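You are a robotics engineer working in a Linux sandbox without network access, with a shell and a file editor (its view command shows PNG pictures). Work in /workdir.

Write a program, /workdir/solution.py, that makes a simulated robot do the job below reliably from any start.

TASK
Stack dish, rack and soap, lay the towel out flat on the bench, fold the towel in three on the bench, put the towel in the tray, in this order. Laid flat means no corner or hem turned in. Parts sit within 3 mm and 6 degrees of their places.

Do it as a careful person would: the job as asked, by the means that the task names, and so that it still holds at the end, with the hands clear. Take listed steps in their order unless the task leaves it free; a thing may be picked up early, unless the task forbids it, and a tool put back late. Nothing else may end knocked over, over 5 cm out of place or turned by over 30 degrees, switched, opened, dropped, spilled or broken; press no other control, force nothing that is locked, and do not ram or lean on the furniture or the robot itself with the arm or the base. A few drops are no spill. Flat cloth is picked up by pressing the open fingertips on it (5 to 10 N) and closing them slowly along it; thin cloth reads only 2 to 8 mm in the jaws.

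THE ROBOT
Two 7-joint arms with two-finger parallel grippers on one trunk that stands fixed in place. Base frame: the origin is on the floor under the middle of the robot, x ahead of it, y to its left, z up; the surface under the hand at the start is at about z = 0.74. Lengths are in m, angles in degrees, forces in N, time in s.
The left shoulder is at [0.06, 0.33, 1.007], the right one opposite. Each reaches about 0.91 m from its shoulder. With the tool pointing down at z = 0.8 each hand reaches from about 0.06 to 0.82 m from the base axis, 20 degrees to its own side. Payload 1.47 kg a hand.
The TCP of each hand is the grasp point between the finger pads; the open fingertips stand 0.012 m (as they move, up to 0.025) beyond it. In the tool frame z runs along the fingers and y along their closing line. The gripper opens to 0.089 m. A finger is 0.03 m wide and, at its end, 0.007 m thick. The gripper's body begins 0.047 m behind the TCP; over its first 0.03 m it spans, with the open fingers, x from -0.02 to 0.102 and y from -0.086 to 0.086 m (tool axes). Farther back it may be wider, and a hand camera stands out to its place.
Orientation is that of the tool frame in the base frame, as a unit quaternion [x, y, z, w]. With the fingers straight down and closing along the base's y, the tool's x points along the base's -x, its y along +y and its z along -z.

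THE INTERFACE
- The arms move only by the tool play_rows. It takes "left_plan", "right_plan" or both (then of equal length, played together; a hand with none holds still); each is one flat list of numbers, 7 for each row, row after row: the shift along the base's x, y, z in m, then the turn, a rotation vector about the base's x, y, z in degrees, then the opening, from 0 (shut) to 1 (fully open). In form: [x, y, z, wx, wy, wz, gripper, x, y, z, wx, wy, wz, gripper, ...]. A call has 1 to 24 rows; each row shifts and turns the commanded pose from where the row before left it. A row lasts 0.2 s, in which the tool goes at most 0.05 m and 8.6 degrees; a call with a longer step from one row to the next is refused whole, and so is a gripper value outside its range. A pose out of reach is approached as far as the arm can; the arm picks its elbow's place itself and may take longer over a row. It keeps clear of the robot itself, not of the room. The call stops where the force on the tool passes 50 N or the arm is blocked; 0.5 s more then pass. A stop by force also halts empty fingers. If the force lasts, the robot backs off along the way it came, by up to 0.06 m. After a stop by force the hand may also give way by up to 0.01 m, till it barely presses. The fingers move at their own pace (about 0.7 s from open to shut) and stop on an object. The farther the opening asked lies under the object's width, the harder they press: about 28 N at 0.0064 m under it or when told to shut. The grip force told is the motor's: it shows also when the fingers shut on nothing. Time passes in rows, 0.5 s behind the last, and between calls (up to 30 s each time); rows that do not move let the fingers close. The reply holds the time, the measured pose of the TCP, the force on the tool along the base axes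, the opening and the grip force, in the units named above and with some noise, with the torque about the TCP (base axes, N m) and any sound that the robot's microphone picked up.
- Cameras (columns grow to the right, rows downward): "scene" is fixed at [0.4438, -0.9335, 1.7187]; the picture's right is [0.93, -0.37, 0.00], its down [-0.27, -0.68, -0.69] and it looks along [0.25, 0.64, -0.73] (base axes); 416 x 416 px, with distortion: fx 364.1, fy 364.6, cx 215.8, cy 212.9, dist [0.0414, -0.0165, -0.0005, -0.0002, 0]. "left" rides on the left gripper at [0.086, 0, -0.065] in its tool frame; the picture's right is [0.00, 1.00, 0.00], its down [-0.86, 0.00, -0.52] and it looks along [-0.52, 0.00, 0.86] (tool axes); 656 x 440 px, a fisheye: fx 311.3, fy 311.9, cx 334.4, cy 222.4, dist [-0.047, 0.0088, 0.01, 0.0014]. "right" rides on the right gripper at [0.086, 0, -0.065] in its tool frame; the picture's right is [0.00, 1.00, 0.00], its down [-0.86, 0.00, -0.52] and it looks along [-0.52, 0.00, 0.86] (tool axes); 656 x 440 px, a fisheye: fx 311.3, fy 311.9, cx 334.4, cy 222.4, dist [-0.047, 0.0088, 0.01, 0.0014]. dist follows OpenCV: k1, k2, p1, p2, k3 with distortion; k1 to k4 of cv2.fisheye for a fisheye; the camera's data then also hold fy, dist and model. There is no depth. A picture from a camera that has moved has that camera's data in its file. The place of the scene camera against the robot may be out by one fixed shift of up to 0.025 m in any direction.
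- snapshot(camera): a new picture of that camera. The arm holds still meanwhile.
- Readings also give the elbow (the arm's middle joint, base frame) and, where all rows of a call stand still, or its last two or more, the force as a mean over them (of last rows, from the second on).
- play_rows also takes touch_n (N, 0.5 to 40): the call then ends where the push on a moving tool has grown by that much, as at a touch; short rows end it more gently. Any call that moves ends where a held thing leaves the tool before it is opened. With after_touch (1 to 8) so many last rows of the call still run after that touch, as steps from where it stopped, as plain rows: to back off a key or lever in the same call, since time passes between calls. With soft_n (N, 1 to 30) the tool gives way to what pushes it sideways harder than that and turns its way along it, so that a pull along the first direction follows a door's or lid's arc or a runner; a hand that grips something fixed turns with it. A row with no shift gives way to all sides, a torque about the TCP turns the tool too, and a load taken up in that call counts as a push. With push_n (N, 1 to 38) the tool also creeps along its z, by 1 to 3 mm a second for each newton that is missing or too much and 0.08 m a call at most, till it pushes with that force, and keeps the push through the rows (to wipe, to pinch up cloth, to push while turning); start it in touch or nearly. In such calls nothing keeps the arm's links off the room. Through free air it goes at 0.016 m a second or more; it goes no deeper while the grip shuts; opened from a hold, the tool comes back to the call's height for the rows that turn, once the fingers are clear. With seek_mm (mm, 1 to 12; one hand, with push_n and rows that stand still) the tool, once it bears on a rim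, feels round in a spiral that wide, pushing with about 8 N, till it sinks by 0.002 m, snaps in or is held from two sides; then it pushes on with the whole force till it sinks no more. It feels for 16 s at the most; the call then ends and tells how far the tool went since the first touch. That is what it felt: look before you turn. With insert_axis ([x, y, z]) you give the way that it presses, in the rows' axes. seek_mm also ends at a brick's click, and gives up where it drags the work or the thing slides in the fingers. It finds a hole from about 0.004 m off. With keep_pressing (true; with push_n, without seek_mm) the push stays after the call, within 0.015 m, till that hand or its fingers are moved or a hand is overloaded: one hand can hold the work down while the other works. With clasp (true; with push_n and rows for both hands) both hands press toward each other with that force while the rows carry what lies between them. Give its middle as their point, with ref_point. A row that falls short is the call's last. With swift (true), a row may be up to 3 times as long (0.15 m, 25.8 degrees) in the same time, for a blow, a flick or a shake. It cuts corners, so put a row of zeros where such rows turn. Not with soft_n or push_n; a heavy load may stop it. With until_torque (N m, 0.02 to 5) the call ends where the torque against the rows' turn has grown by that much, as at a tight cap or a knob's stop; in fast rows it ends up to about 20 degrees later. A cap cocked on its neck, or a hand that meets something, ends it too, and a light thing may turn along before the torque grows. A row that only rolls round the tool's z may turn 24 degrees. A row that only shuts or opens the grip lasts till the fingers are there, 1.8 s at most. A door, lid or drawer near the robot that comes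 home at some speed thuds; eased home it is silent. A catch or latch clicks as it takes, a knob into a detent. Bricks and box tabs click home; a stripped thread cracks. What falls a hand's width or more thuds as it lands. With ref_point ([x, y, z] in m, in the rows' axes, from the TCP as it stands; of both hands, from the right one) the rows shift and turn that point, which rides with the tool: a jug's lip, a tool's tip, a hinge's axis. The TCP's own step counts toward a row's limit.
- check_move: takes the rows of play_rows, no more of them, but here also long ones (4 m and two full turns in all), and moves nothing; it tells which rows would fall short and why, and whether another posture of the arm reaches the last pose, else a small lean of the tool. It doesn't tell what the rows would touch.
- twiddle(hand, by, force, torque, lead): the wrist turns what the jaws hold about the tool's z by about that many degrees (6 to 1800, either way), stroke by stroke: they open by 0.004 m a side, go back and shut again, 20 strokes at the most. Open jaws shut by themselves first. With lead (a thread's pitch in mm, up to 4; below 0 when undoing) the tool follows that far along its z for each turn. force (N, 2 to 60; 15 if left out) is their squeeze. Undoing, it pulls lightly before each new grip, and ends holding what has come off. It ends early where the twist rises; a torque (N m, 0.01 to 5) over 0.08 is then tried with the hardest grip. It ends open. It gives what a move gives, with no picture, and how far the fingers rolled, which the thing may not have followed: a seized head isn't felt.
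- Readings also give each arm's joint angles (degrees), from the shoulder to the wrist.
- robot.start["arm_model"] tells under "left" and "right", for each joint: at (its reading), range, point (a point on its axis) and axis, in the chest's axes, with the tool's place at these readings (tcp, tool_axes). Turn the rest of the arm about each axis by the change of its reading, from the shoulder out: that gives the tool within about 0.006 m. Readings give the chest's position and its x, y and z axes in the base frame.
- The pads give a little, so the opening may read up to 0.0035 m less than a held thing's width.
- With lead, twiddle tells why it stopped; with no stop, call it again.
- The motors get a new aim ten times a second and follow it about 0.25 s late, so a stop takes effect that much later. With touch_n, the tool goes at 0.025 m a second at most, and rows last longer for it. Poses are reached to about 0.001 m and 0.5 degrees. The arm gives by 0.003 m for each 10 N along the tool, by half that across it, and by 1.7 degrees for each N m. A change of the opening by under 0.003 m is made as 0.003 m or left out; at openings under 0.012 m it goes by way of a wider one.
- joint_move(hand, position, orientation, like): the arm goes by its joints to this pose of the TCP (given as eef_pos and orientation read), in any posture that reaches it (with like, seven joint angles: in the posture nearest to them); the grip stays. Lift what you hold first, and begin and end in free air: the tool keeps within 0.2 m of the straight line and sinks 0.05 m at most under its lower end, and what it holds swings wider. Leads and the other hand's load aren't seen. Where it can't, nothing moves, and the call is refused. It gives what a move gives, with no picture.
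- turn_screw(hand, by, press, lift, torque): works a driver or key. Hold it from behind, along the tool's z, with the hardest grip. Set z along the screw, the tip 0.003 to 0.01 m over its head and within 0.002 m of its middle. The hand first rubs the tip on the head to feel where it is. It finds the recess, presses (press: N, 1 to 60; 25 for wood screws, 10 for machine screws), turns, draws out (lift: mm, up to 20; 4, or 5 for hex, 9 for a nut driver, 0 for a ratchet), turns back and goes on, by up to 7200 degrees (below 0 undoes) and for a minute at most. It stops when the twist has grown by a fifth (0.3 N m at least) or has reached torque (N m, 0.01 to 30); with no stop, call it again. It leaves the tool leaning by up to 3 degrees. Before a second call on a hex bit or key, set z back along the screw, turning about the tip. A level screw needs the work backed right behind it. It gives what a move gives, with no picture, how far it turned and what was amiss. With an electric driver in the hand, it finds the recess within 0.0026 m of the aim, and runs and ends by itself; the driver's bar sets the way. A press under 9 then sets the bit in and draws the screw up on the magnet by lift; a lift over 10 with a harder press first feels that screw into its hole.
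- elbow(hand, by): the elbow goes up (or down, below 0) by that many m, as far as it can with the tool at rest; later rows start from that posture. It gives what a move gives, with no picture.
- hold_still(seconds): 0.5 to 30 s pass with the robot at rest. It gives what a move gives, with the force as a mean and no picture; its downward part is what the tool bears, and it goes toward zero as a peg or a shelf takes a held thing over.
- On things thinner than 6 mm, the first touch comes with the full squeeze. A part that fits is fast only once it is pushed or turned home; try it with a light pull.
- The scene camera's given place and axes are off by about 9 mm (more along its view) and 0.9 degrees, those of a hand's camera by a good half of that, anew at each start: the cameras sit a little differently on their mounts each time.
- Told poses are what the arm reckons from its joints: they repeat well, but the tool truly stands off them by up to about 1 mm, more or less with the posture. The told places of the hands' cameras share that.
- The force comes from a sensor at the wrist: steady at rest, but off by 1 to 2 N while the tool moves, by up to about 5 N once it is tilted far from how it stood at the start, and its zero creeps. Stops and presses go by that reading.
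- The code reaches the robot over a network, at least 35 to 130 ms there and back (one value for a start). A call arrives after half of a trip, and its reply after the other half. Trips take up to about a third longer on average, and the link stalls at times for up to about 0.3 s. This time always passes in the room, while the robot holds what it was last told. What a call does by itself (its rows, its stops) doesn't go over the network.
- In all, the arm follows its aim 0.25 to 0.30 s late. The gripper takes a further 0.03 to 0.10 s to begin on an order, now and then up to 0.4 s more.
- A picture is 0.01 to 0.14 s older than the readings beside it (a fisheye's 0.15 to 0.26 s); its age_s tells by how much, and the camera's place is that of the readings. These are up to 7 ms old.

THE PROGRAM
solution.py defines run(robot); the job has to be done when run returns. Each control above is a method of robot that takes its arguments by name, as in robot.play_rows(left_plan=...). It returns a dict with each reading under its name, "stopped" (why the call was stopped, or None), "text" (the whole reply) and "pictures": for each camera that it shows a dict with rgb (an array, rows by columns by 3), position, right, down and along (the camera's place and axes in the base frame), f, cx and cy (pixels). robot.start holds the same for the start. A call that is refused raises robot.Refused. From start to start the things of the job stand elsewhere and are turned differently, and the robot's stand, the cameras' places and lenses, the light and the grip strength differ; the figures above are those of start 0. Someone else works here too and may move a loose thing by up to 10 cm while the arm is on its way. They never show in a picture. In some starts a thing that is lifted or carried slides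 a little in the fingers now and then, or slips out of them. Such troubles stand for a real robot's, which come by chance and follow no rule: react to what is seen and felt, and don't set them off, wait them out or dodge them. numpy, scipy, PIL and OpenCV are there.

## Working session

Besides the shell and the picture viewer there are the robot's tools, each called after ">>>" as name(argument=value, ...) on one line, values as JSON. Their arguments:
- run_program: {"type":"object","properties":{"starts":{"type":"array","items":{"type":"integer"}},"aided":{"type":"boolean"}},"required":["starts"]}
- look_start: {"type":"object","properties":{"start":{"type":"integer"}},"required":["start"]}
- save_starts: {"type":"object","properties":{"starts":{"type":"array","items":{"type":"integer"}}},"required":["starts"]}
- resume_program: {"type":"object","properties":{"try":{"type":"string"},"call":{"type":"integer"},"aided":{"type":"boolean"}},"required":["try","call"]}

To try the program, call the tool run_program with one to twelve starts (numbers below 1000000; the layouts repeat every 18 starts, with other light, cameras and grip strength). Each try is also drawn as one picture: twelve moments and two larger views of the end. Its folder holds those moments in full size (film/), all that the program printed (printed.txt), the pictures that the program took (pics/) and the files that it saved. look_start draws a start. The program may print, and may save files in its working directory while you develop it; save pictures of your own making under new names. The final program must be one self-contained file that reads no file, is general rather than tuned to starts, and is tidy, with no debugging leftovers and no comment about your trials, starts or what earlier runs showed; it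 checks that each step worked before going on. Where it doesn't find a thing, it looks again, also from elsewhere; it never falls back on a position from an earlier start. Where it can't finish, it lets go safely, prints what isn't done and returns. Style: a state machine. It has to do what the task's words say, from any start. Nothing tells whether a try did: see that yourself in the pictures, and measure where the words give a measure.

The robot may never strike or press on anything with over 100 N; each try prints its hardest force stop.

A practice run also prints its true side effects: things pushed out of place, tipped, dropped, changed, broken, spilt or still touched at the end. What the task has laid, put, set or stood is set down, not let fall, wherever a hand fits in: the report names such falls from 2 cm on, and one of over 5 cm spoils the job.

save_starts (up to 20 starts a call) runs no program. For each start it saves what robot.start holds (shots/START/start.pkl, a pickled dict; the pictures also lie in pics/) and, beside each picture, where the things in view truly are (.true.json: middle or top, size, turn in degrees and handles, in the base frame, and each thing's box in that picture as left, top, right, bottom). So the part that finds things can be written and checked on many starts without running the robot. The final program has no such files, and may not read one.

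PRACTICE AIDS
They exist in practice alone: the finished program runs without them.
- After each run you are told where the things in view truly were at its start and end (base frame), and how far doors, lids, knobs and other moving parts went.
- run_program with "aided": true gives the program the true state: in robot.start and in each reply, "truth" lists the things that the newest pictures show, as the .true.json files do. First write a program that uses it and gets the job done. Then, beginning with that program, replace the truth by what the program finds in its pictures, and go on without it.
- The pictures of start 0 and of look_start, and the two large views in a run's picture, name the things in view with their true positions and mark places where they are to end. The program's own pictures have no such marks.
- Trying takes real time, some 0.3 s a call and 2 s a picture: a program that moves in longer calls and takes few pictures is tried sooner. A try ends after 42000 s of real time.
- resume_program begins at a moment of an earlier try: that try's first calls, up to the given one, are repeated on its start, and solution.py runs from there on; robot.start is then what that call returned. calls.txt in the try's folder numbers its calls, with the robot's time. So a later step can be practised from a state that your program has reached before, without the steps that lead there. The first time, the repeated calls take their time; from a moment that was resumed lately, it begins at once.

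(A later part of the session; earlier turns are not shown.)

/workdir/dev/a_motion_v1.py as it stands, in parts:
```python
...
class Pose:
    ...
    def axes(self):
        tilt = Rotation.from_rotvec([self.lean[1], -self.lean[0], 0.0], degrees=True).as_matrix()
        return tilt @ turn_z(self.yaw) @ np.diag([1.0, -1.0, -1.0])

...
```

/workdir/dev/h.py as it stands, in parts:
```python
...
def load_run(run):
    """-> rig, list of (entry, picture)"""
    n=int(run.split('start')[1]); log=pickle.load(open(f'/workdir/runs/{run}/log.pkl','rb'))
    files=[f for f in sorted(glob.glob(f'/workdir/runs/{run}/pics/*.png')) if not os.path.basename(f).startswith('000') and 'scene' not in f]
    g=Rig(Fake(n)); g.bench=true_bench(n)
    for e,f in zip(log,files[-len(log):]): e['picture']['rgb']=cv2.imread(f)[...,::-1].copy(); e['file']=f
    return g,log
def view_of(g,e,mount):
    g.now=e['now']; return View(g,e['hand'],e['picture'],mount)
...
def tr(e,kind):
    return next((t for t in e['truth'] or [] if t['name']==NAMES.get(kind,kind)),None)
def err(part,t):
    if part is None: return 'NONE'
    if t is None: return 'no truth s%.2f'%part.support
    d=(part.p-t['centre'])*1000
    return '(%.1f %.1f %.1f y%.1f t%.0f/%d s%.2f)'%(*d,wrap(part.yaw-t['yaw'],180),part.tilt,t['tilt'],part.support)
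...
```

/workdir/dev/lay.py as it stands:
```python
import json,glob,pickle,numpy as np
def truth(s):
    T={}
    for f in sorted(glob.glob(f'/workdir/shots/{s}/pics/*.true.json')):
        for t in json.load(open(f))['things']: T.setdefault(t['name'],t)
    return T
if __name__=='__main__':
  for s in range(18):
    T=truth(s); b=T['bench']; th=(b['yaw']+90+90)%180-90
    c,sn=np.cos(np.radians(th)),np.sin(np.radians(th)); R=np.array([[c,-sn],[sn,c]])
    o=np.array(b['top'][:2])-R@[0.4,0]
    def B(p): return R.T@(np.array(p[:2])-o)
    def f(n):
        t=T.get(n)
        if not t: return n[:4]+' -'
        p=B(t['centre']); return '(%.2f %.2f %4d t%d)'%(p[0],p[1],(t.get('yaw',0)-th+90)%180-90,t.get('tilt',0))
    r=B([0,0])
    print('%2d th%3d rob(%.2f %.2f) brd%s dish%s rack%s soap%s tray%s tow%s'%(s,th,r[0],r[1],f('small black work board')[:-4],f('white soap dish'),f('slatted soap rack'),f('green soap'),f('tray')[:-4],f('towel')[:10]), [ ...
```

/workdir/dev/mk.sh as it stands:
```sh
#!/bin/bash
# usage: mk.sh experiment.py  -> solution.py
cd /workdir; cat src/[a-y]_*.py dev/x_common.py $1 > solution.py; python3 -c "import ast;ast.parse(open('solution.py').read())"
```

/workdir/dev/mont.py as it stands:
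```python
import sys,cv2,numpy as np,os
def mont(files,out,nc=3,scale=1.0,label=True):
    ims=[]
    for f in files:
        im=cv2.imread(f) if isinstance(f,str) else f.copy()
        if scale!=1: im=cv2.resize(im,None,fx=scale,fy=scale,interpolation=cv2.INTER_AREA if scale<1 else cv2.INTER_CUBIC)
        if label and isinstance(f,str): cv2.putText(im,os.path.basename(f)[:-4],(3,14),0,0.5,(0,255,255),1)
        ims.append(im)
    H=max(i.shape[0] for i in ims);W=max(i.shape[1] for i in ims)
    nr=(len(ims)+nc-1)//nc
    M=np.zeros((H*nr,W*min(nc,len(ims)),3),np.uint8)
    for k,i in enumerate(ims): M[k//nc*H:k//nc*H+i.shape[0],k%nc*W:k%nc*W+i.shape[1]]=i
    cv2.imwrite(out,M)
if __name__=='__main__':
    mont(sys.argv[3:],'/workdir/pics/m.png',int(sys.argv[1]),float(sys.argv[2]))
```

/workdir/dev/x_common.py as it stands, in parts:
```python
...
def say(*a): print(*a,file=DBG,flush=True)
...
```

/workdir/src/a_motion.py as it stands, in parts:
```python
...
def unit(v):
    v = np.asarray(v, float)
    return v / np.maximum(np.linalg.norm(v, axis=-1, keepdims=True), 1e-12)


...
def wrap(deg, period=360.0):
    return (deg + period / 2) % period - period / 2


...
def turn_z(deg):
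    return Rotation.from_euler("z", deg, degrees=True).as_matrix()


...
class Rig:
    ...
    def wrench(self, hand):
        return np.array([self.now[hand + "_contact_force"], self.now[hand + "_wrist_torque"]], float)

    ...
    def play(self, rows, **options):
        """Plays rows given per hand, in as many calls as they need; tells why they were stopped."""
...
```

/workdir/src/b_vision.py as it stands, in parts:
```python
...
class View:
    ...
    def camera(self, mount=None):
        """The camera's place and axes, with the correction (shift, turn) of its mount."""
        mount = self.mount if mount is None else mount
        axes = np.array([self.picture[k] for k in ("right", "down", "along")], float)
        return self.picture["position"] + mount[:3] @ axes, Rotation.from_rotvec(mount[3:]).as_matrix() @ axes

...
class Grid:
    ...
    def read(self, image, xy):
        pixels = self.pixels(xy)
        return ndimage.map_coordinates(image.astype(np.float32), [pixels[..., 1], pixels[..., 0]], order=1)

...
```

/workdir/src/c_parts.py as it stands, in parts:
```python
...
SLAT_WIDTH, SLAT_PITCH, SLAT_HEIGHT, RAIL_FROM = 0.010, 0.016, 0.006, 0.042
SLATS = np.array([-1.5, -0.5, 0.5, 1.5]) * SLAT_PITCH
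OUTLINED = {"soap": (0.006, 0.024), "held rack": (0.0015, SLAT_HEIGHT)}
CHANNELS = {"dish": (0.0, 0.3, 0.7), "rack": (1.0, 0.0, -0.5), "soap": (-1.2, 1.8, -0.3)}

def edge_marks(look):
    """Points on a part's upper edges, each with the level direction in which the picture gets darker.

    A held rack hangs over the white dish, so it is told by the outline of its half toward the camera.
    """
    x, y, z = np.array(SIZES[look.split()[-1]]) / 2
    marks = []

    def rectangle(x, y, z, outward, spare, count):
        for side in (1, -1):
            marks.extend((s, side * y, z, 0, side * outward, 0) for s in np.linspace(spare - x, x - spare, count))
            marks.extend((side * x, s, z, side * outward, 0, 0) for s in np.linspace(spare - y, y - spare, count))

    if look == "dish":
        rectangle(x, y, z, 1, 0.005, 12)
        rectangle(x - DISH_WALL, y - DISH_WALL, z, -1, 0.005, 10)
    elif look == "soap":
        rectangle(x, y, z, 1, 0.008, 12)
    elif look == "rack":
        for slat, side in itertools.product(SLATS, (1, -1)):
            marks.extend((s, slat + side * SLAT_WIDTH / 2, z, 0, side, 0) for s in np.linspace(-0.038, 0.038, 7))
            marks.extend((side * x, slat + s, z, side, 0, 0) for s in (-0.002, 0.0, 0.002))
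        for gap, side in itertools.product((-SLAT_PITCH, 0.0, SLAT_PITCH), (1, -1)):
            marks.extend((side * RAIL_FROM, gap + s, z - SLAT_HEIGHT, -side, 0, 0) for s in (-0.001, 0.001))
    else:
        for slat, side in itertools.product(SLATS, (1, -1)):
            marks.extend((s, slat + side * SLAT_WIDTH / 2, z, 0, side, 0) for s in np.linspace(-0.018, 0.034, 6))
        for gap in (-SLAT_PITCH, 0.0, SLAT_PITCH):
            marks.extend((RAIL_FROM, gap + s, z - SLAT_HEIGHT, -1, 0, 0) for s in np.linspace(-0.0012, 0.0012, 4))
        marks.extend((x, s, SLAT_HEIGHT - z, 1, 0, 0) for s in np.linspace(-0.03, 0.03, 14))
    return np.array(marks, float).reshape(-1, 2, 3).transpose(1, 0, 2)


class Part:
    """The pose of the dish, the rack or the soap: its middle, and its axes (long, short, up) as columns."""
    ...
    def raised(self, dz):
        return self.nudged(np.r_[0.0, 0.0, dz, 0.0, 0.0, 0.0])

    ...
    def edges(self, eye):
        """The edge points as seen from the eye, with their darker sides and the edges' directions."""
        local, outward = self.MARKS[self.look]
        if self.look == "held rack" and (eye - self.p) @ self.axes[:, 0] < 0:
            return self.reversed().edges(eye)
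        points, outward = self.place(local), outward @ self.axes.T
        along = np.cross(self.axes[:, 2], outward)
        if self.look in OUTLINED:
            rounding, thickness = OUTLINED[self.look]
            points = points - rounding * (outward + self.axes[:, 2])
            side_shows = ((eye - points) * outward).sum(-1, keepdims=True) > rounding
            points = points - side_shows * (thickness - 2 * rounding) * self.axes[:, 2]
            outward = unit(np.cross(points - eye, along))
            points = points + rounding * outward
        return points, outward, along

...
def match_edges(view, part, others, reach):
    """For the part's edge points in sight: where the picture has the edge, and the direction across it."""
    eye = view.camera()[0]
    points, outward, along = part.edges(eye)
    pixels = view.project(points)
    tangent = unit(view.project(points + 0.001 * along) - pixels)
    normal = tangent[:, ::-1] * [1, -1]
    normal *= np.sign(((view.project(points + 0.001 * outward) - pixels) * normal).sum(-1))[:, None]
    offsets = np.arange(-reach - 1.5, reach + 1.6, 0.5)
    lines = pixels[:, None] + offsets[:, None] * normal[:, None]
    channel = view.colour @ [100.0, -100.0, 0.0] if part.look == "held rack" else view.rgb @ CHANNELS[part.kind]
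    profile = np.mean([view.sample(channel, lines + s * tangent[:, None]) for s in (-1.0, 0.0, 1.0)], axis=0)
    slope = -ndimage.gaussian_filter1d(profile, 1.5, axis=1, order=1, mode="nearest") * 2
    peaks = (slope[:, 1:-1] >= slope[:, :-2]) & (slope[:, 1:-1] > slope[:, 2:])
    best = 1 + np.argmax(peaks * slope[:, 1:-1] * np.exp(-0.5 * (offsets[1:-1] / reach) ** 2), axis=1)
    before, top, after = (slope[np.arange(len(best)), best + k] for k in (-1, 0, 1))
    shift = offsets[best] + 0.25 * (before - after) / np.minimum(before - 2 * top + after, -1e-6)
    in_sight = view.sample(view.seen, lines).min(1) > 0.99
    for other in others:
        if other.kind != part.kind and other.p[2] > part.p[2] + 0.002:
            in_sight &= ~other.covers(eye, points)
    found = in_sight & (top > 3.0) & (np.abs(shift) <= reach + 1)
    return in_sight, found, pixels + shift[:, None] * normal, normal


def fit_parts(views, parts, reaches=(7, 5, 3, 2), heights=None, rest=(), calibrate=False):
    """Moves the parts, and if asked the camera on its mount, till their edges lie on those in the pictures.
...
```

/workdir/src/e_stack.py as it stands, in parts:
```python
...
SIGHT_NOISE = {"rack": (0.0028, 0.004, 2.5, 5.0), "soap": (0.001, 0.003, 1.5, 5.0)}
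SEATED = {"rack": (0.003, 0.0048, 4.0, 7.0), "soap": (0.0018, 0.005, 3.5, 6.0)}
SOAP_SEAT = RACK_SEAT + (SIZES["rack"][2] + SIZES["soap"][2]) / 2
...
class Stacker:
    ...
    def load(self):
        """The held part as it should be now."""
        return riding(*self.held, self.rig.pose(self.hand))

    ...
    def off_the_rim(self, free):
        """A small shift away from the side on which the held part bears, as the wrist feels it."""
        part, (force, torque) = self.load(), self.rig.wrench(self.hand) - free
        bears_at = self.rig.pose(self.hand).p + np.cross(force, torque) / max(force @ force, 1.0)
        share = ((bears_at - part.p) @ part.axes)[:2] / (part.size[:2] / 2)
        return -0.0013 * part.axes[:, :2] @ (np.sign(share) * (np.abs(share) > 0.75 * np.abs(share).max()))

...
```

```bash
cd /workdir && cat > dev/v6.py <<'EOF'
exec(open('/workdir/dev/h.py').read())
def tp(e,kind,held=False):
    t=tr(e,kind); return Part(kind,t['centre'],turn_z(t['yaw']),held)
D=[]
for run in sorted(glob.glob('runs/01[67]_start*')):
    g,log=load_run(run[5:])
    for e in [x for x in log if x['tag']=='inspect'][1:2]: D.append((run[5:],e,view_of(g,e,e['mount'])))
for ch in [(1,0,-0.8),(1,0,-1),(1,0,-1.2)]:
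    CHANNELS['rack']=ch; out=[]
    for run,e,v in D:
        f=fit_parts([v],[tp(e,'dish'),tp(e,'rack')],(8,5,3,2)); out.append(err(f[1],tr(e,'rack')))
    print(ch,*out)
EOF
python3 dev/v6.py; sed -i 's/"rack": (1.0, 0.0, -0.5)/"rack": (1.0, 0.0, -1.0)/' src/c_parts.py; cat dev/v2.py | head -30
```

```text
(1, 0, -0.8) (0.0 -0.5 -0.5 y-0.2 t2/0 s0.95) (0.2 0.6 -0.4 y0.4 t2/0 s0.96) (-0.0 -0.2 -1.0 y-0.1 t1/0 s0.95) (-0.2 0.3 -0.7 y0.0 t1/0 s0.92) (-0.2 0.6 -1.8 y0.1 t2/0 s0.91) (-0.1 -1.0 -1.1 y0.4 t0/0 s1.00) (0.3 -1.0 -0.8 y-0.3 t1/0 s0.92) (0.3 0.3 -0.4 y0.1 t1/0 s0.89) (-0.1 -0.3 -1.1 y0.5 t1/0 s0.95) (0.8 0.5 -1.3 y0.1 t1/0 s0.84) (-0.5 0.6 -1.5 y-0.4 t0/0 s0.91) (0.7 -0.0 -1.2 y0.3 t1/0 s0.91)
(1, 0, -1) (0.0 -0.7 -0.1 y-0.3 t1/0 s0.93) (0.2 0.7 0.1 y0.4 t2/0 s0.98) (-0.2 -0.3 -0.6 y-0.1 t0/0 s0.95) (-0.1 0.2 -0.1 y0.0 t0/0 s0.99) (-0.2 0.6 -1.1 y0.1 t1/0 s0.91) (-0.1 -0.8 -0.8 y0.4 t1/0 s0.97) (0.2 -1.1 -0.1 y-0.3 t1/0 s0.92) (0.2 0.3 -0.3 y0.1 t1/0 s0.93) (-0.1 -0.3 -0.2 y0.5 t1/0 s0.95) (0.8 0.6 -0.6 y0.1 t1/0 s0.89) (-0.4 0.7 -0.9 y-0.4 t0/0 s0.93) (0.6 0.1 -0.7 y0.4 t1/0 s0.96)
(1, 0, -1.2) (0.1 -0.8 0.2 y-0.3 t1/0 s0.89) (0.3 0.9 0.6 y0.4 t2/0 s0.95) (-0.7 -0.3 0.0 y-0.1 t1/0 s0.92) (-0.1 0.1 0.4 y0.0 t0/0 s0.96) (-0.2 0.4 -0.3 y0.1 t1/0 s0.88) (-0.0 -0.5 -0.0 y0.3 t1/0 s0.93) (0.3 -1.4 0.8 y-0.4 t2/0 s0.92) (0.3 0.7 0.8 y0.0 t1/0 s0.93) (-0.2 -0.6 0.7 y0.5 t1/0 s0.86) (0.8 0.7 0.0 y0.1 t1/0 s0.92) (-0.4 0.8 -0.4 y-0.4 t0/0 s0.96) (0.7 0.4 0.2 y0.5 t4/0 s0.92)
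exec(open('/workdir/dev/h.py').read())
M={}
for s in (0,2,4,5,6,7,9,11,12,15,17):
    g,log=load_run(f'014_start{s}'); mount=np.zeros(6); t0=time.time()
    E=[e for e in log if e['tag'].startswith('cal')]; V=[view_of(g,e,mount) for e in E]
    b=find_board(V[:1],g.bench); tb=true_patch(s,NAMES['board'])
    parts=[find_part(V[0],k,g.bench,b.middle,0.25) for k in SIZES]
    parts=[p for p in parts if p]
    parts=calibrate(V,parts); M[s]=mount
    print(s,'BA',(mount[:3]*1000).round(1),np.degrees(mount[3:]).round(2),*[err(p,tr(E[0],p.kind)) for p in parts])
    out=[]
    for e in log:
        k={'dish':'dish','rack':'rack','gree':'soap'}.get(e['tag'][:4])
        if k and e['tag'][-1]==sys.argv[1]:
            v=view_of(g,e,mount); t=tr(e,k); out.append(err(find_part(v,k,g.bench,t['centre'],0.14),t))
    print('      close',*out,'%.1f'%(time.time()-t0))
pickle.dump(M,open('dev/mounts14.pkl','wb'))
```

```bash
cd /workdir && python3 dev/v2.py 1 2>&1 | cut -c1-210 | head -24; python3 - <<'EOF'
p='src/e_stack.py'; s=open(p).read()
s=s.replace('"rack": (0.003, 0.0048, 4.0, 7.0)','"rack": (0.003, 0.004, 4.0, 5.5)')
s=s.replace('''        part, (force, torque) = self.load(), self.rig.wrench(self.hand) - free
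''','''        self.rig.play({self.hand: [np.r_[np.zeros(6), self.rig.grip[self.hand]]] * 4}, push_n=2.5, keep_pressing=True)
        part, (force, torque) = self.load(), self.rig.wrench(self.hand) - free
''')
s=s.replace("        return -0.0013 * part.axes","        say('   CoP',force,torque,share)\n        return -0.0013 * part.axes")
open(p,'w').write(s)
EOF
bash dev/mk.sh dev/e9.py
```

```text
0 BA [2.5 5.7 4.8] [-0.38  0.6   0.4 ] (-0.3 -0.2 -0.7 y0.1 t10/10 s1.00) (0.3 -0.0 -0.3 y-0.3 t0/0 s0.84) (-0.5 -0.0 -1.5 y-0.3 t0/0 s0.99)
      close (-0.1 -0.1 0.1 y0.1 t10/10 s0.99) (0.5 -0.5 -1.1 y-0.2 t1/0 s0.88) (-0.2 -0.1 -0.8 y0.4 t0/0 s1.00) 5.4
2 BA [-5.5 -0.   7.8] [ 0.02  0.06 -0.39] (0.1 -1.8 1.3 y-0.1 t18/18 s1.00) (-1.3 -0.9 1.6 y-0.4 t8/8 s0.85) (-0.9 -0.5 0.0 y-0.3 t0/0 s0.97)
      close (0.2 -0.6 1.9 y-0.2 t18/18 s0.99) (-0.2 -0.2 0.6 y-0.5 t8/8 s0.88) (-0.5 0.5 -0.1 y-0.2 t0/0 s1.00) 6.1
4 BA [-3.   5.5  9.4] [ 0.56 -0.35 -0.22] (1.0 -0.1 0.9 y0.7 t0/0 s1.00) (0.6 0.1 1.5 y-0.3 t8/8 s0.89) (-0.2 -0.5 -0.7 y0.3 t0/0 s1.00)
      close (1.0 -1.1 0.6 y0.7 t0/0 s1.00) (0.5 0.1 0.2 y-0.0 t8/8 s0.96) (0.2 0.6 -0.1 y0.3 t0/0 s1.00) 4.6
5 BA [-0.1  2.8 -8.5] [-0.14 -0.76  0.22] (-0.8 -0.5 0.5 y-0.3 t10/9 s0.98) (-0.5 0.7 -0.5 y-0.2 t8/8 s0.89) (-1.0 0.2 -0.7 y0.4 t0/0 s1.00)
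      close (-0.9 -0.3 -0.2 y-0.2 t9/9 s0.94) (-0.9 0.3 -0.6 y-0.4 t8/8 s0.93) (-0.8 -0.5 -0.3 y0.3 t1/0 s1.00) 5.1
6 BA [0.5 3.3 2.8] [-0.19 -0.51  1.17] (2.0 1.3 0.5 y0.9 t0/0 s1.00) (0.5 -1.8 -0.4 y1.5 t4/8 s0.85) (-1.2 -1.2 -1.8 y1.4 t0/0 s1.00)
      close (-0.4 -1.9 0.3 y0.9 t1/0 s1.00) (1.5 0.2 0.1 y1.4 t8/8 s0.96) (-1.2 -0.2 -0.6 y1.3 t1/0 s1.00) 4.5
7 BA [-2.9 -3.7 -3.9] [ 1.12 -0.48 -1.15] (1.0 0.0 0.1 y-0.4 t0/0 s0.99) (0.1 1.0 -0.6 y-0.7 t7/8 s0.82) (-0.4 0.5 -1.0 y-0.1 t0/0 s0.98)
      close (0.8 1.1 0.1 y-0.5 t0/0 s0.99) (0.1 0.7 -0.5 y-0.4 t8/8 s0.86) (0.6 0.3 -0.2 y-0.1 t1/0 s1.00) 5.1
9 BA [-1.8  5.4 -2.3] [-0.16 -0.29  0.03] (-0.3 0.1 1.2 y0.6 t0/0 s1.00) (0.2 -1.5 1.7 y0.2 t7/8 s0.83) (-0.4 -1.1 0.1 y-0.1 t0/0 s0.98)
      close (-0.3 -0.2 1.5 y0.6 t0/0 s1.00) (0.3 -0.1 1.3 y0.3 t8/8 s0.87) (-1.0 0.4 0.6 y-0.0 t1/0 s1.00) 5.5
11 BA [-1.1  0.7 -8.8] [ 0.31 -1.01 -0.18] (-0.7 1.4 -0.7 y0.4 t0/0 s1.00) (0.2 -0.4 -0.4 y0.2 t0/0 s0.88) (-1.4 -0.2 -1.7 y0.9 t0/0 s0.99)
      close (-0.3 -0.0 -0.7 y0.4 t0/0 s1.00) (0.3 -0.6 -0.7 y0.2 t1/0 s0.93) (-1.2 0.2 -1.2 y0.9 t2/0 s1.00) 4.5
12 BA [0.3 5.1 5.1] [-0.01 -0.49 -0.11] (-0.6 1.8 0.2 y-0.0 t13/13 s1.00) (0.2 0.0 -0.1 y0.4 t0/0 s0.85) (-0.1 -0.1 -0.4 y0.0 t0/0 s0.99)
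      close (0.8 1.3 -0.8 y0.1 t0/0 s1.00) (0.8 0.3 -0.3 y0.4 t0/0 s0.83) (0.4 -0.2 -0.2 y0.1 t1/0 s1.00) 5.4
15 BA [ 0.1 -4.  -1. ] [ 0.16 -0.12 -0.18] (0.5 1.0 0.1 y0.5 t0/0 s1.00) (0.2 1.0 -0.1 y-0.2 t8/8 s0.94) (-0.1 -0.3 -0.9 y-0.4 t0/0 s0.98)
      close (1.0 1.3 0.2 y0.5 t0/0 s1.00) (0.7 1.7 0.0 y-0.0 t8/8 s0.86) (0.8 -0.2 -0.3 y-0.3 t1/0 s1.00) 3.5
17 BA [-2.2 -2.1  3. ] [ 0.22 -0.22 -0.08] (0.2 -0.4 -0.2 y-0.3 t0/0 s1.00) (0.0 0.1 -1.4 y0.0 t8/8 s0.87) (-0.1 -1.6 -2.6 y0.0 t15/14 s1.00)
      close (0.5 -1.5 -0.4 y-0.3 t0/0 s1.00) (-0.0 -0.1 -0.6 y0.0 t8/8 s0.93) (0.4 -1.1 -1.0 y0.4 t14/14 s1.00) 4.7
```

>>> run_program(starts=[7,10,13,14,15,16], aided=true)

```text
start 7: the program ran to its end; ended at 238 s after 165 calls; force stops 0; side effects: none; picture: runs/018_start7/film.png
truly, at the start (base frame, m): white soap dish middle [0.575, 0.317, 0.763], turned 42.0 degrees; slatted soap rack middle [0.359, 0.312, 0.756], turned 63.0 degrees; green soap middle [0.36, 0.203, 0.765], turned -12.0 degrees; towel middle [0.511, -0.093, 0.765], its own corners [[0.526, -0.189, 0.743], [0.572, -0.091, 0.743], [0.552, 0.028, 0.743], [0.51, -0.167, 0.802]], 21% lying open; bench top [0.657, -0.114, 0.74], turned -93.0 degrees; tray inside top [0.482, -0.408, 0.745], turned -89.0 degrees; small black work board middle [0.46, 0.246, 0.746], turned -83.0 degrees; tray middle [0.482, -0.408, 0.754], turned -89.0 degrees
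truly, at the end (base frame, m): white soap dish middle [0.537, 0.288, 0.763], turned 7.0 degrees; slatted soap rack middle [0.536, 0.288, 0.768], turned 7.0 degrees; green soap middle [0.536, 0.288, 0.789], turned 7.0 degrees; towel middle [0.511, -0.093, 0.765], its own corners [[0.526, -0.189, 0.743], [0.572, -0.091, 0.743], [0.552, 0.028, 0.743], [0.51, -0.167, 0.802]], 21% lying open; bench top [0.657, -0.114, 0.74], turned -93.0 degrees; tray inside top [0.482, -0.408, 0.745], turned -89.0 degrees; small black work board middle [0.46, 0.246, 0.746], turned -83.0 degrees; tray middle [0.482, -0.408, 0.754], turned -89.0 degrees
trouble the rack does not go into its place
trouble the soap has been moved
done

start 10: the program ran to its end; ended at 137 s after 93 calls; force stops 0; side effects: none; picture: runs/018_start10/film.png
truly, at the start (base frame, m): white soap dish middle [0.57, 0.351, 0.763], turned 54.0 degrees; slatted soap rack middle [0.437, 0.317, 0.762], turned -93.0 degrees; green soap middle [0.344, 0.324, 0.765], turned -99.0 degrees; towel middle [0.488, 0.053, 0.768], its own corners [[0.48, -0.036, 0.743], [0.553, 0.04, 0.744], [0.564, 0.17, 0.743], [0.463, -0.019, 0.793]], 20% lying open; bench top [0.689, -0.054, 0.74], turned -87.0 degrees; tray inside top [0.523, -0.447, 0.745], turned -95.0 degrees; small black work board middle [0.449, 0.316, 0.746], turned -95.0 degrees
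truly, at the end (base frame, m): white soap dish middle [0.549, 0.32, 0.763], turned 85.0 degrees; slatted soap rack middle [0.548, 0.32, 0.768], turned -95.0 degrees; green soap middle [0.549, 0.321, 0.789], turned -95.0 degrees; towel middle [0.488, 0.053, 0.768], its own corners [[0.48, -0.036, 0.743], [0.553, 0.04, 0.744], [0.564, 0.17, 0.743], [0.463, -0.019, 0.793]], 20% lying open; bench top [0.689, -0.054, 0.74], turned -87.0 degrees; tray inside top [0.523, -0.447, 0.745], turned -95.0 degrees; small black work board middle [0.449, 0.316, 0.746], turned -95.0 degrees; tray middle [0.523, -0.447, 0.754], turned -95.0 degrees
done

start 13: the program ran to its end; ended at 100 s after 57 calls; force stops 0; side effects: none; picture: runs/018_start13/film.png
truly, at the start (base frame, m): white soap dish middle [0.587, 0.408, 0.763], turned 95.0 degrees; slatted soap rack middle [0.459, 0.256, 0.756], turned -82.0 degrees; green soap middle [0.374, 0.354, 0.765], turned 42.0 degrees; towel middle [0.551, 0.037, 0.767], its own corners [[0.547, -0.051, 0.743], [0.617, 0.029, 0.744], [0.614, 0.137, 0.743], [0.525, -0.043, 0.791]], 20% lying open; bench top [0.719, 0.005, 0.74], turned -84.0 degrees; tray inside top [0.596, -0.314, 0.745], turned -89.0 degrees; small black work board middle [0.46, 0.338, 0.746], turned -84.0 degrees
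truly, at the end (base frame, m): white soap dish middle [0.561, 0.366, 0.763], turned 97.0 degrees; slatted soap rack middle [0.561, 0.366, 0.768], turned -83.0 degrees; green soap middle [0.561, 0.367, 0.789], turned 97.0 degrees; towel middle [0.551, 0.037, 0.767], its own corners [[0.547, -0.051, 0.743], [0.617, 0.029, 0.744], [0.614, 0.137, 0.743], [0.525, -0.043, 0.791]], 20% lying open; bench top [0.719, 0.005, 0.74], turned -84.0 degrees; tray inside top [0.596, -0.314, 0.745], turned -89.0 degrees; small black work board middle [0.46, 0.338, 0.746], turned -84.0 degrees; tray middle [0.596, -0.314, 0.754], turned -89.0 degrees
done

start 14: the program ran to its end; ended at 123 s after 74 calls; force stops 0; side effects: none; picture: runs/018_start14/film.png
truly, at the start (base frame, m): white soap dish middle [0.57, 0.221, 0.763], turned 84.0 degrees; slatted soap rack middle [0.452, 0.28, 0.762], turned -83.0 degrees; green soap middle [0.362, 0.209, 0.765], turned -25.0 degrees; towel middle [0.566, -0.028, 0.765], its own corners [[0.553, -0.131, 0.743], [0.63, -0.045, 0.743], [0.64, 0.073, 0.743], [0.526, -0.098, 0.783]], 21% lying open; bench top [0.71, -0.047, 0.74], turned -87.0 degrees; tray inside top [0.551, -0.361, 0.745], turned -80.0 degrees; small black work board middle [0.464, 0.281, 0.746], turned -85.0 degrees; tray middle [0.551, -0.361, 0.754], turned -80.0 degrees
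truly, at the end (base frame, m): white soap dish middle [0.563, 0.292, 0.763], turned 95.0 degrees; slatted soap rack middle [0.562, 0.292, 0.768], turned -86.0 degrees; green soap middle [0.563, 0.291, 0.789], turned -85.0 degrees; towel middle [0.566, -0.028, 0.765], its own corners [[0.553, -0.131, 0.743], [0.63, -0.045, 0.743], [0.64, 0.073, 0.743], [0.526, -0.098, 0.783]], 21% lying open; bench top [0.71, -0.047, 0.74], turned -87.0 degrees; tray inside top [0.551, -0.361, 0.745], turned -80.0 degrees; small black work board middle [0.464, 0.281, 0.746], turned -85.0 degrees; tray middle [0.551, -0.361, 0.754], turned -80.0 degrees
done

start 15: the program ran to its end; ended at 128 s after 87 calls; force stops 0; side effects: none; picture: runs/018_start15/film.png
truly, at the start (base frame, m): white soap dish middle [0.614, 0.096, 0.763], turned -144.0 degrees; slatted soap rack middle [0.488, 0.168, 0.756], turned 77.0 degrees; green soap middle [0.388, 0.192, 0.765], turned 67.0 degrees; towel middle [0.45, -0.067, 0.767], its own corners [[0.429, -0.155, 0.743], [0.51, -0.088, 0.743], [0.531, 0.025, 0.743], [0.418, -0.137, 0.796]], 20% lying open; bench top [0.655, -0.194, 0.74], turned -99.0 degrees; tray inside top [0.443, -0.53, 0.745], turned -103.0 degrees; small black work board middle [0.522, 0.202, 0.746], turned -107.0 degrees
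truly, at the end (base frame, m): white soap dish middle [0.609, 0.193, 0.763], turned -107.0 degrees; slatted soap rack middle [0.609, 0.193, 0.768], turned 73.0 degrees; green soap middle [0.61, 0.194, 0.789], turned 73.0 degrees; towel middle [0.45, -0.067, 0.767], its own corners [[0.429, -0.155, 0.743], [0.51, -0.088, 0.743], [0.531, 0.025, 0.743], [0.418, -0.137, 0.796]], 20% lying open; bench top [0.655, -0.194, 0.74], turned -99.0 degrees; tray inside top [0.443, -0.53, 0.745], turned -103.0 degrees; small black work board middle [0.522, 0.202, 0.746], turned -107.0 degrees; tray middle [0.443, -0.53, 0.754], turned -103.0 degrees
done

start 16: the program ran to its end; ended at 135 s after 78 calls; force stops 0; side effects: none; picture: runs/018_start16/film.png
truly, at the start (base frame, m): white soap dish middle [0.553, 0.39, 0.763], turned -33.0 degrees; slatted soap rack middle [0.451, 0.29, 0.762], turned 99.0 degrees; green soap middle [0.353, 0.304, 0.765], turned -44.0 degrees; towel middle [0.457, 0.017, 0.765], its own corners [[0.46, -0.077, 0.743], [0.519, 0.008, 0.743], [0.506, 0.13, 0.743], [0.421, -0.049, 0.786]], 20% lying open; bench top [0.667, -0.029, 0.74], turned -91.0 degrees; tray inside top [0.475, -0.307, 0.745], turned -99.0 degrees; small black work board middle [0.455, 0.308, 0.746], turned -74.0 degrees; tray middle [0.475, -0.307, 0.754], turned -99.0 degrees
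truly, at the end (base frame, m): white soap dish middle [0.549, 0.352, 0.763], turned -74.0 degrees; slatted soap rack middle [0.55, 0.352, 0.768], turned 106.0 degrees; green soap middle [0.549, 0.352, 0.789], turned -74.0 degrees; towel middle [0.457, 0.017, 0.765], its own corners [[0.46, -0.077, 0.743], [0.519, 0.008, 0.743], [0.506, 0.13, 0.743], [0.421, -0.049, 0.786]], 20% lying open; bench top [0.667, -0.029, 0.74], turned -91.0 degrees; tray inside top [0.475, -0.307, 0.745], turned -99.0 degrees; small black work board middle [0.455, 0.308, 0.746], turned -74.0 degrees; tray middle [0.475, -0.307, 0.754], turned -99.0 degrees
done
```

```bash
cd /workdir && for s in 7 10 13 14 15 16; do echo == $s; sed -n '/OFFSET/,/> stack soap/p' runs/018_start$s/debug.txt | grep -E "OFFSET|CoP|^< (lower|inspect)|sight False" | tr '\n' ' ' | cut -c1-1300; echo; done; sed -n '/OFFSET/,/> stack soap/p' runs/018_start7/debug.txt | sed -n '14,62p' | cut -c1-190
```

```text
== 7
OFFSET 0 < sight False < lower 0.0086    CoP [0.4 0.3 2.3] [ 0.02 -0.16  0.01] [1.0321 0.0003] < lower 0.0078    CoP [-0.9  0.   3. ] [ 0.08 -0.19  0.01] [0.9101 0.5353] < lower 0.0075    CoP [-0.3 -0.3  2.9] [0.08 0.04 0.03] [-0.4769  0.8862] < lower 0.0065    CoP [-0.9  0.   3.3] [-0.1   0.03 -0.02] [-0.4905 -0.8234] < lower 0.0074    CoP [-0.7 -0.1  3.1] [0.09 0.06 0.03] [-0.5528  0.9469] < lower 0.0065    CoP [-0.2  0.3  2.7] [-0.11  0.01 -0.01] [-0.4335 -1.1467] < lower 0.0075    CoP [-0.8 -0.6  3.6] [0.13 0.09 0.05] [-0.6626  1.1685] < lower 0.0123 OFFSET 0 < sight False < lower 0.0051 < inspect True 

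== 10
OFFSET 225 < lower 0.0095    CoP [-1.  -0.2  4. ] [ 0.15 -0.15  0.05] [ 0.7852 -0.9109] < lower 0.0090    CoP [ 0.5 -0.2  2.4] [-0.08 -0.06  0.03] [-0.6255 -0.7548] < lower 0.0087    CoP [0. 0. 0.] [0.   0.   0.01] [-0.0075  0.    ] < lower -0.0003 < inspect True 

== 13
OFFSET 45 < lower -0.0001 < inspect True 

== 14
OFFSET 135 < lower 0.0088    CoP [-0.5  0.   3.1] [-0.13 -0.08 -0.05] [0.8576 0.6328] < lower 0.0001 < inspect True 

== 15
OFFSET 45 < sight False < lower 0.0089    CoP [0.  0.  3.5] [ 0.11 -0.16  0.  ] [ 1.0284 -1.0346] < lower 0.0083    CoP [0.3 0.2 0.4] [-0.06  0.01 -0.01] [-0.2253 -0.026 ] < lower 0.0031 < inspect True 

== 16
OFFSET 0 < lower 0.0088    CoP [-0.5  0.1  2.7] [-0.13 -0.1   0.  ] [1.0457 0.6378] < lower 0.0083    CoP [1.  0.  3.1] [-0.15  0.05  0.06] [ 0.8309 -0.8224] < lower -0.0003 < inspect True 

# 36 play_3 t70.0 l [0.355, 0.3039, 0.7782] F [0.4, -0.4, 0.5] op 0.058 25.2 q -62 -16 69 159 41 36 32 
< take 6.8898
# 37 joint t70.9 l [0.3548, 0.3038, 0.7784] F [0.3, -0.4, -0.1] op 0.058 24.9 q -67 -20 74 158 47 39 28 
# 38 play_19 t75.3 l [0.5274, 0.2856, 0.8108] F [0.2, -0.2, -0.5] op 0.058 24.1 q -118 -25 122 126 32 44 -10 
# 39 play_2 t76.4 l [0.5274, 0.2866, 0.8095] F [0.2, -0.2, -0.2] op 0.058 24.4 q -118 -25 122 126 31 43 -10 
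# 40 play_2 t77.4 l [0.5272, 0.2866, 0.8107] F [0.3, -0.2, -0.2] op 0.058 24.4 q -118 -25 122 126 31 44 -10 
# 41 play_2 t78.4 l [0.5272, 0.2867, 0.8106] F [0.4, -0.2, -0.2] op 0.058 24.4 q -118 -25 122 126 32 43 -10 
# 42 play_2 t79.4 l [0.5284, 0.2869, 0.8102] F [0.4, -0.1, -0.2] op 0.058 24.8 q -119 -25 122 126 32 44 -10 
> sight
# 43 LOOK left [9] dish [0.536, 0.287, 0.763] y7.0 t0 rack [0.54, 0.289, 0.79] y7.0 t1 soap [0.36, 0.203, 0.765] y-12.0 t0
  fit (rack[0.5407 0.288  0.793 ] y7.0 t4.7 s0.80)
  fit (dish[0.5398 0.2871 0.7626] y7.1 t0.0 s0.71)
< sight False
# 44 play_3 t80.9 l [0.5247, 0.2861, 0.8047] F [0.3, 0.0, -0.2] op 0.058 24.7 q -116 -23 122 131 33 36 -11 
# 45 play_2 t82.0 l [0.5265, 0.2876, 0.8046] F [0.3, -0.2, -0.3] op 0.058 24.4 q -117 -23 122 130 34 36 -12 
# 46 play_2 t83.0 l [0.5257, 0.2859, 0.8053] F [0.4, -0.2, -0.3] op 0.058 24.9 q -116 -23 122 131 34 35 -12 
# 47 play_2 t84.0 l [0.5255, 0.2871, 0.804] F [0.4, -0.2, -0.4] op 0.058 24.8 q -116 -23 122 130 34 36 -12 
# 48 play_2 t85.0 l [0.5255, 0.2869, 0.8049] F [0.3, -0.1, -0.1] op 0.058 24.8 q -116 -23 122 130 34 36 -12 
> sight
# 49 LOOK left [10] dish [0.536, 0.287, 0.763] y7.0 t0 rack [0.539, 0.289, 0.785] y7.0 t4 soap [0.36, 0.203, 0.765] y-12.0 t0
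  fit (rack[0.5391 0.2881 0.7886] y6.9 t0.8 s0.83)
  fit (dish[0.5385 0.2872 0.7626] y6.7 t0.0 s0.62)
< sight True
> lower rack[0.5392 0.2879 0.7725] y6.9 t0.2 s0.00
# 50 play_9 t87.1 l [0.5254, 0.2868, 0.7973] F [0.5, -0.5, 0.8] T [0.08, -0.01, -0.02] op 0.058 25.0 q -117 -24 123 131 36 35 -13 touch_n=3 stopped in row 6 (left hand): the force on the too
< lower 0.0086
> off_the_rim [[ 0.3  -0.1  -0.1 ]
 [ 0.    0.06  0.01]]
# 51 play_4 t88.5 l [0.5258, 0.287, 0.7971] F [0.7, 0.2, 2.2] op 0.058 24.5 q -117 -24 123 131 36 34 -14 push_n=2.5 
   CoP [0.4 0.3 2.3] [ 0.02 -0.16  0.01] [1.0321 0.0003]
< off_the_rim [-0.0013 -0.0002 -0.    ]
# 52 play_1 t89.4 l [0.5252, 0.2866, 0.8019] F [0.2, -0.1, -0.2] op 0.058 25.1 q -116 -23 122 131 35 35 -13 
# 53 play_3 t90.6 l [0.5257, 0.287, 0.805] F [0.5, -0.1, -0.1] op 0.058 24.6 q -116 -23 122 130 34 36 -12 
# 54 play_2 t91.6 l [0.5242, 0.2868, 0.8046] F [0.3, -0.2, -0.3] op 0.058 24.8 q -115 -23 121 131 34 35 -12 
# 55 play_2 t92.6 l [0.5241, 0.2868, 0.8043] F [0.4, -0.3, -0.4] op 0.058 24.3 q -116 -23 121 131 34 36 -12 
# 56 play_2 t93.7 l [0.5242, 0.2868, 0.8044] F [0.3, -0.2, -0.3] op 0.058 25.1 q -116 -23 121 131 34 36 -12 
# 57 play_2 t94.7 l [0.5241, 0.2867, 0.8057] F [0.6, -0.3, -0.3] op 0.058 24.6 q -115 -23 121 131 34 35 -12 
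> sight
# 58 LOOK left [11] dish [0.536, 0.287, 0.763] y7.0 t0 rack [0.537, 0.288, 0.786] y7.0 t5 soap [0.36, 0.203, 0.765] y-12.0 t0
  fit (rack[0.5387 0.288  0.7897] y6.7 t2.4 s0.74)
  fit (dish[0.5382 0.2872 0.7627] y6.7 t0.0 s0.79)
< sight True
> lower rack[0.5379 0.2878 0.7725] y6.9 t0.2 s0.00
# 59 play_9 t97.0 l [0.5251, 0.2867, 0.7965] F [0.4, -0.3, -0.1] T [0.03, 0.06, -0.01] op 0.058 25.1 q -117 -24 123 131 36 34 -13 touch_n=3 stopped in row 7 (left hand): the force on the too
< lower 0.0078
> off_the_rim [[ 0.6  -0.3  -0.3 ]
 [ 0.03  0.09  0.  ]]
# 60 play_4 t98.4 l [0.5252, 0.2865, 0.796] F [-0.3, -0.3, 2.7] op 0.058 24.9 q -117 -24 123 131 37 34 -13 push_n=2.5 
   CoP [-0.9  0.   3. ] [ 0.08 -0.19  0.01] [0.9101 0.5353]
```

```bash
cd /workdir && cat > dev/v7.py <<'EOF'
exec(open('/workdir/dev/h.py').read())
src=open('src/c_parts.py').read()
def tp(e,kind,held=False):
    t=tr(e,kind); return Part(kind,t['centre'],turn_z(t['yaw']),held)
D=[]
for run in sorted(glob.glob('runs/01[678]_start*')):
    g,log=load_run(run[5:])
    for e in [x for x in log if x['tag']=='sight'][:1]: D.append((run[5:],e,view_of(g,e,e['mount'])))
def test(name,held,reach,pert):
    E=[]; rng=np.random.default_rng(1)
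    for run,e,v in D:
        t=tp(e,'rack',held); f=fit_parts([v],[t.raised(pert)],reach)[0]
        E.append(np.r_[(f.p-t.p)@t.axes*1000*[np.sign((v.camera()[0]-t.p)@t.axes[:,0]),1,1],wrap(f.yaw-t.yaw),f.tilt,f.support])
    E=np.array(E); print(name,pert,'mean',E.mean(0).round(2),'sd',E.std(0).round(2),'max',np.abs(E).max(0).round(1),'minsup',E[:,5].min().round(2))
for pert in (0,0.005):
    exec(src); test('hue',True,(12,8,5,3,2),pert)
    test('plain',False,(12,8,5,3,2),pert); test('plain small',False,(7,5,3,2),pert)
    exec(src.replace('if part.look == "held rack" else view','if False else view')); test('outline linear',True,(12,8,5,3,2),pert)
    OUTLINED['held rack']=(0.0015,0.004); test('outline linear thin',True,(12,8,5,3,2),pert)
EOF
python3 dev/v7.py
```

```text
hue 0 mean [ 0.68 -0.    2.72 -0.22  2.7   0.78] sd [0.69 0.55 0.65 0.33 1.32 0.04] max [2.3 1.1 4.4 0.7 5.3 0.9] minsup 0.71
plain 0 mean [-1.5  -0.06  0.38 -0.16  2.22  0.57] sd [3.49 0.51 0.84 0.32 1.9  0.11] max [9.8 1.  1.9 0.6 5.9 0.8] minsup 0.41
plain small 0 mean [ 0.17 -0.04 -0.25 -0.13  0.9   0.63] sd [0.56 0.54 0.49 0.31 0.54 0.05] max [1.2 1.  0.9 0.5 1.9 0.8] minsup 0.52
outline linear 0 mean [ 0.06 -0.02  1.78 -0.14  2.2   0.79] sd [0.52 0.53 0.62 0.22 0.84 0.07] max [1.2 1.1 3.2 0.4 3.6 1. ] minsup 0.69
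outline linear thin 0 mean [ 1.21 -0.02  1.23 -0.14  1.42  0.81] sd [0.7  0.55 0.76 0.26 0.69 0.06] max [2.6 1.1 3.1 0.5 3.1 0.9] minsup 0.66
hue 0.005 mean [ 0.68 -0.    2.72 -0.23  2.7   0.78] sd [0.69 0.55 0.65 0.33 1.33 0.05] max [2.3 1.1 4.4 0.7 5.3 0.9] minsup 0.7
plain 0.005 mean [-2.1  -0.05  0.64 -0.14  3.    0.54] sd [3.28 0.5  0.95 0.31 2.03 0.11] max [9.7 1.  2.2 0.6 5.9 0.8] minsup 0.41
plain small 0.005 mean [-5.03 -0.03 -0.12 -0.1   1.05  0.57] sd [4.45 0.52 0.74 0.29 1.01 0.08] max [10.8  1.   2.   0.6  4.7  0.8] minsup 0.48
outline linear 0.005 mean [ 0.06 -0.02  1.79 -0.13  2.22  0.79] sd [0.52 0.53 0.62 0.21 0.82 0.07] max [1.2 1.1 3.2 0.4 3.6 1. ] minsup 0.69
outline linear thin 0.005 mean [ 1.22 -0.01  1.25 -0.14  1.42  0.81] sd [0.7  0.55 0.76 0.26 0.7  0.06] max [2.6 1.1 3.1 0.5 3.1 0.9] minsup 0.66
```

```bash
cd /workdir && python3 - <<'EOF'
p='src/c_parts.py'; s=open(p).read()
s=s.replace('''view.colour @ [100.0, -100.0, 0.0] if part.look == "held rack" else view.rgb @ CHANNELS[part.kind]''','view.rgb @ CHANNELS[part.kind]')
open(p,'w').write(s)
s=open('dev/v7.py').read()
s=s.replace("f=fit_parts([v],[t.raised(pert)],reach)[0]","f=fit_parts([v],[t.raised(pert)],(14,9,5,3))[0]; f=fit_parts([v],[Part('rack',f.p,f.axes)],reach)[0]")
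s=s[:s.index('for pert in')]+'''for pert in (0,0.005,0.009):
    for r in ((3,2),(4,3,2),(5,3,2)): test(str(r),True,r,pert)
'''
open('dev/v7.py','w').write(s)
EOF
python3 dev/v7.py
```

```text
(3, 2) 0 mean [-1.24 -0.03 -0.12 -0.11  0.97  0.61] sd [3.14 0.52 0.52 0.3  0.68 0.07] max [9.7 1.  1.1 0.5 2.8 0.7] minsup 0.49
(4, 3, 2) 0 mean [-1.91 -0.02 -0.11 -0.11  1.03  0.6 ] sd [3.73 0.52 0.65 0.31 0.91 0.08] max [9.8 1.  1.8 0.5 4.1 0.8] minsup 0.45
(5, 3, 2) 0 mean [-1.73 -0.05  0.18 -0.12  1.61  0.58] sd [3.37 0.5  0.87 0.32 1.51 0.1 ] max [9.7 1.  2.  0.6 4.7 0.8] minsup 0.41
(3, 2) 0.005 mean [-0.76 -0.03 -0.06 -0.11  1.34  0.61] sd [2.49 0.52 0.52 0.29 1.31 0.07] max [9.7 1.  1.1 0.5 5.9 0.7] minsup 0.44
(4, 3, 2) 0.005 mean [-1.55 -0.02 -0.06 -0.1   1.24  0.6 ] sd [3.45 0.51 0.65 0.3  1.23 0.09] max [9.8 1.  1.8 0.5 4.7 0.8] minsup 0.44
(5, 3, 2) 0.005 mean [-2.32 -0.05  0.17 -0.13  1.61  0.58] sd [3.88 0.51 0.86 0.32 1.51 0.1 ] max [10.8  1.   1.9  0.6  4.7  0.8] minsup 0.41
(3, 2) 0.009 mean [-0.77 -0.03 -0.02 -0.11  1.24  0.6 ] sd [2.44 0.51 0.57 0.29 1.05 0.08] max [9.1 1.  1.1 0.5 4.2 0.7] minsup 0.45
(4, 3, 2) 0.009 mean [-1.48 -0.05  0.05 -0.12  1.6   0.59] sd [3.34 0.51 0.78 0.3  1.59 0.09] max [9.8 1.  1.8 0.5 5.8 0.8] minsup 0.43
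(5, 3, 2) 0.009 mean [-1.33 -0.09  0.33 -0.15  2.15  0.57] sd [2.97 0.49 0.91 0.3  1.86 0.1 ] max [9.8 1.  1.9 0.6 5.8 0.8] minsup 0.41
```

```bash
cd /workdir && python3 - <<'EOF'
p='src/c_parts.py'; s=open(p).read()
a=s.index('    elif look == "rack":'); b=s.index("    return np.array(marks")
s=s[:a]+'''    else:
        for slat, side in itertools.product(SLATS, (1, -1)):
            marks.extend((s, slat + side * SLAT_WIDTH / 2, z, 0, side, 0) for s in np.linspace(-0.038, 0.038, 7))
        for gap, side in itertools.product((-SLAT_PITCH, 0.0, SLAT_PITCH), (1, -1) if look == "rack" else (1, 1)):
            marks.extend((side * RAIL_FROM, gap + s, z - SLAT_HEIGHT, -side, 0, 0) for s in (-0.001, 0.001))
        if look == "rack":
            for slat, side in itertools.product(SLATS, (1, -1)):
                marks.extend((side * x, slat + s, z, side, 0, 0) for s in (-0.002, 0.0, 0.002))
        else:
            marks.extend((x - 0.0004, s, -z, 1, 0, 0) for s in np.linspace(-0.03, 0.03, 14))
'''+s[b:]
s=s.replace("A held rack hangs over the white dish, so it is told by the outline of its half toward the camera.","A held rack is seen from one end, where the lower edge of its rail shows better than its slats' ends.")
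a=s.index("        if self.look in OUTLINED:"); b=s.index("        return points, outward, along")
s=s[:a]+'''        if self.kind == "soap":
            points = points - SOAP_ROUNDING * (outward + self.axes[:, 2])
            side_shows = ((eye - points) * outward).sum(-1, keepdims=True) > SOAP_ROUNDING
            points = points - side_shows * (self.size[2] - 2 * SOAP_ROUNDING) * self.axes[:, 2]
            outward = unit(np.cross(points - eye, along))
            points = points + SOAP_ROUNDING * outward
'''+s[b:]
s=s.replace('OUTLINED = {"soap": (0.006, 0.024), "held rack": (0.0015, SLAT_HEIGHT)}','SOAP_ROUNDING = 0.006')
open(p,'w').write(s)
s=open('dev/v7.py').read()
s=s.replace("f=fit_parts([v],[t.raised(pert)],(14,9,5,3))[0]; f=fit_parts([v],[Part('rack',f.p,f.axes)],reach)[0]","f=fit_parts([v],[t.raised(pert)],reach)[0]")
s=s.replace("((3,2),(4,3,2),(5,3,2))","((14,9,6,4,2),(10,7,4,2))")
open('dev/v7.py','w').write(s)
EOF
python3 dev/v7.py
```

```text
(14, 9, 6, 4, 2) 0 mean [-0.61 -0.02 -0.17 -0.12  1.91  0.8 ] sd [0.69 0.54 0.56 0.3  1.19 0.06] max [1.8 1.  1.  0.5 4.3 0.9] minsup 0.69
(10, 7, 4, 2) 0 mean [-0.61 -0.02 -0.18 -0.12  1.91  0.81] sd [0.69 0.54 0.54 0.3  1.17 0.06] max [1.8 1.  1.1 0.5 4.3 0.9] minsup 0.69
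(14, 9, 6, 4, 2) 0.005 mean [-0.61 -0.02 -0.18 -0.12  1.9   0.81] sd [0.69 0.54 0.53 0.3  1.16 0.05] max [1.8 1.  1.1 0.5 4.3 0.9] minsup 0.7
(10, 7, 4, 2) 0.005 mean [-0.6  -0.02 -0.17 -0.12  1.89  0.8 ] sd [0.67 0.54 0.56 0.3  1.15 0.06] max [1.6 1.  1.1 0.5 4.3 0.9] minsup 0.69
(14, 9, 6, 4, 2) 0.009 mean [-0.59 -0.02 -0.18 -0.12  1.86  0.8 ] sd [0.67 0.54 0.53 0.3  1.13 0.06] max [1.6 1.  1.1 0.5 4.3 0.9] minsup 0.69
(10, 7, 4, 2) 0.009 mean [-0.95 -0.03 -0.2  -0.12  1.79  0.79] sd [1.64 0.54 0.53 0.3  0.96 0.09] max [7.2 1.  1.1 0.5 4.1 0.9] minsup 0.47
```

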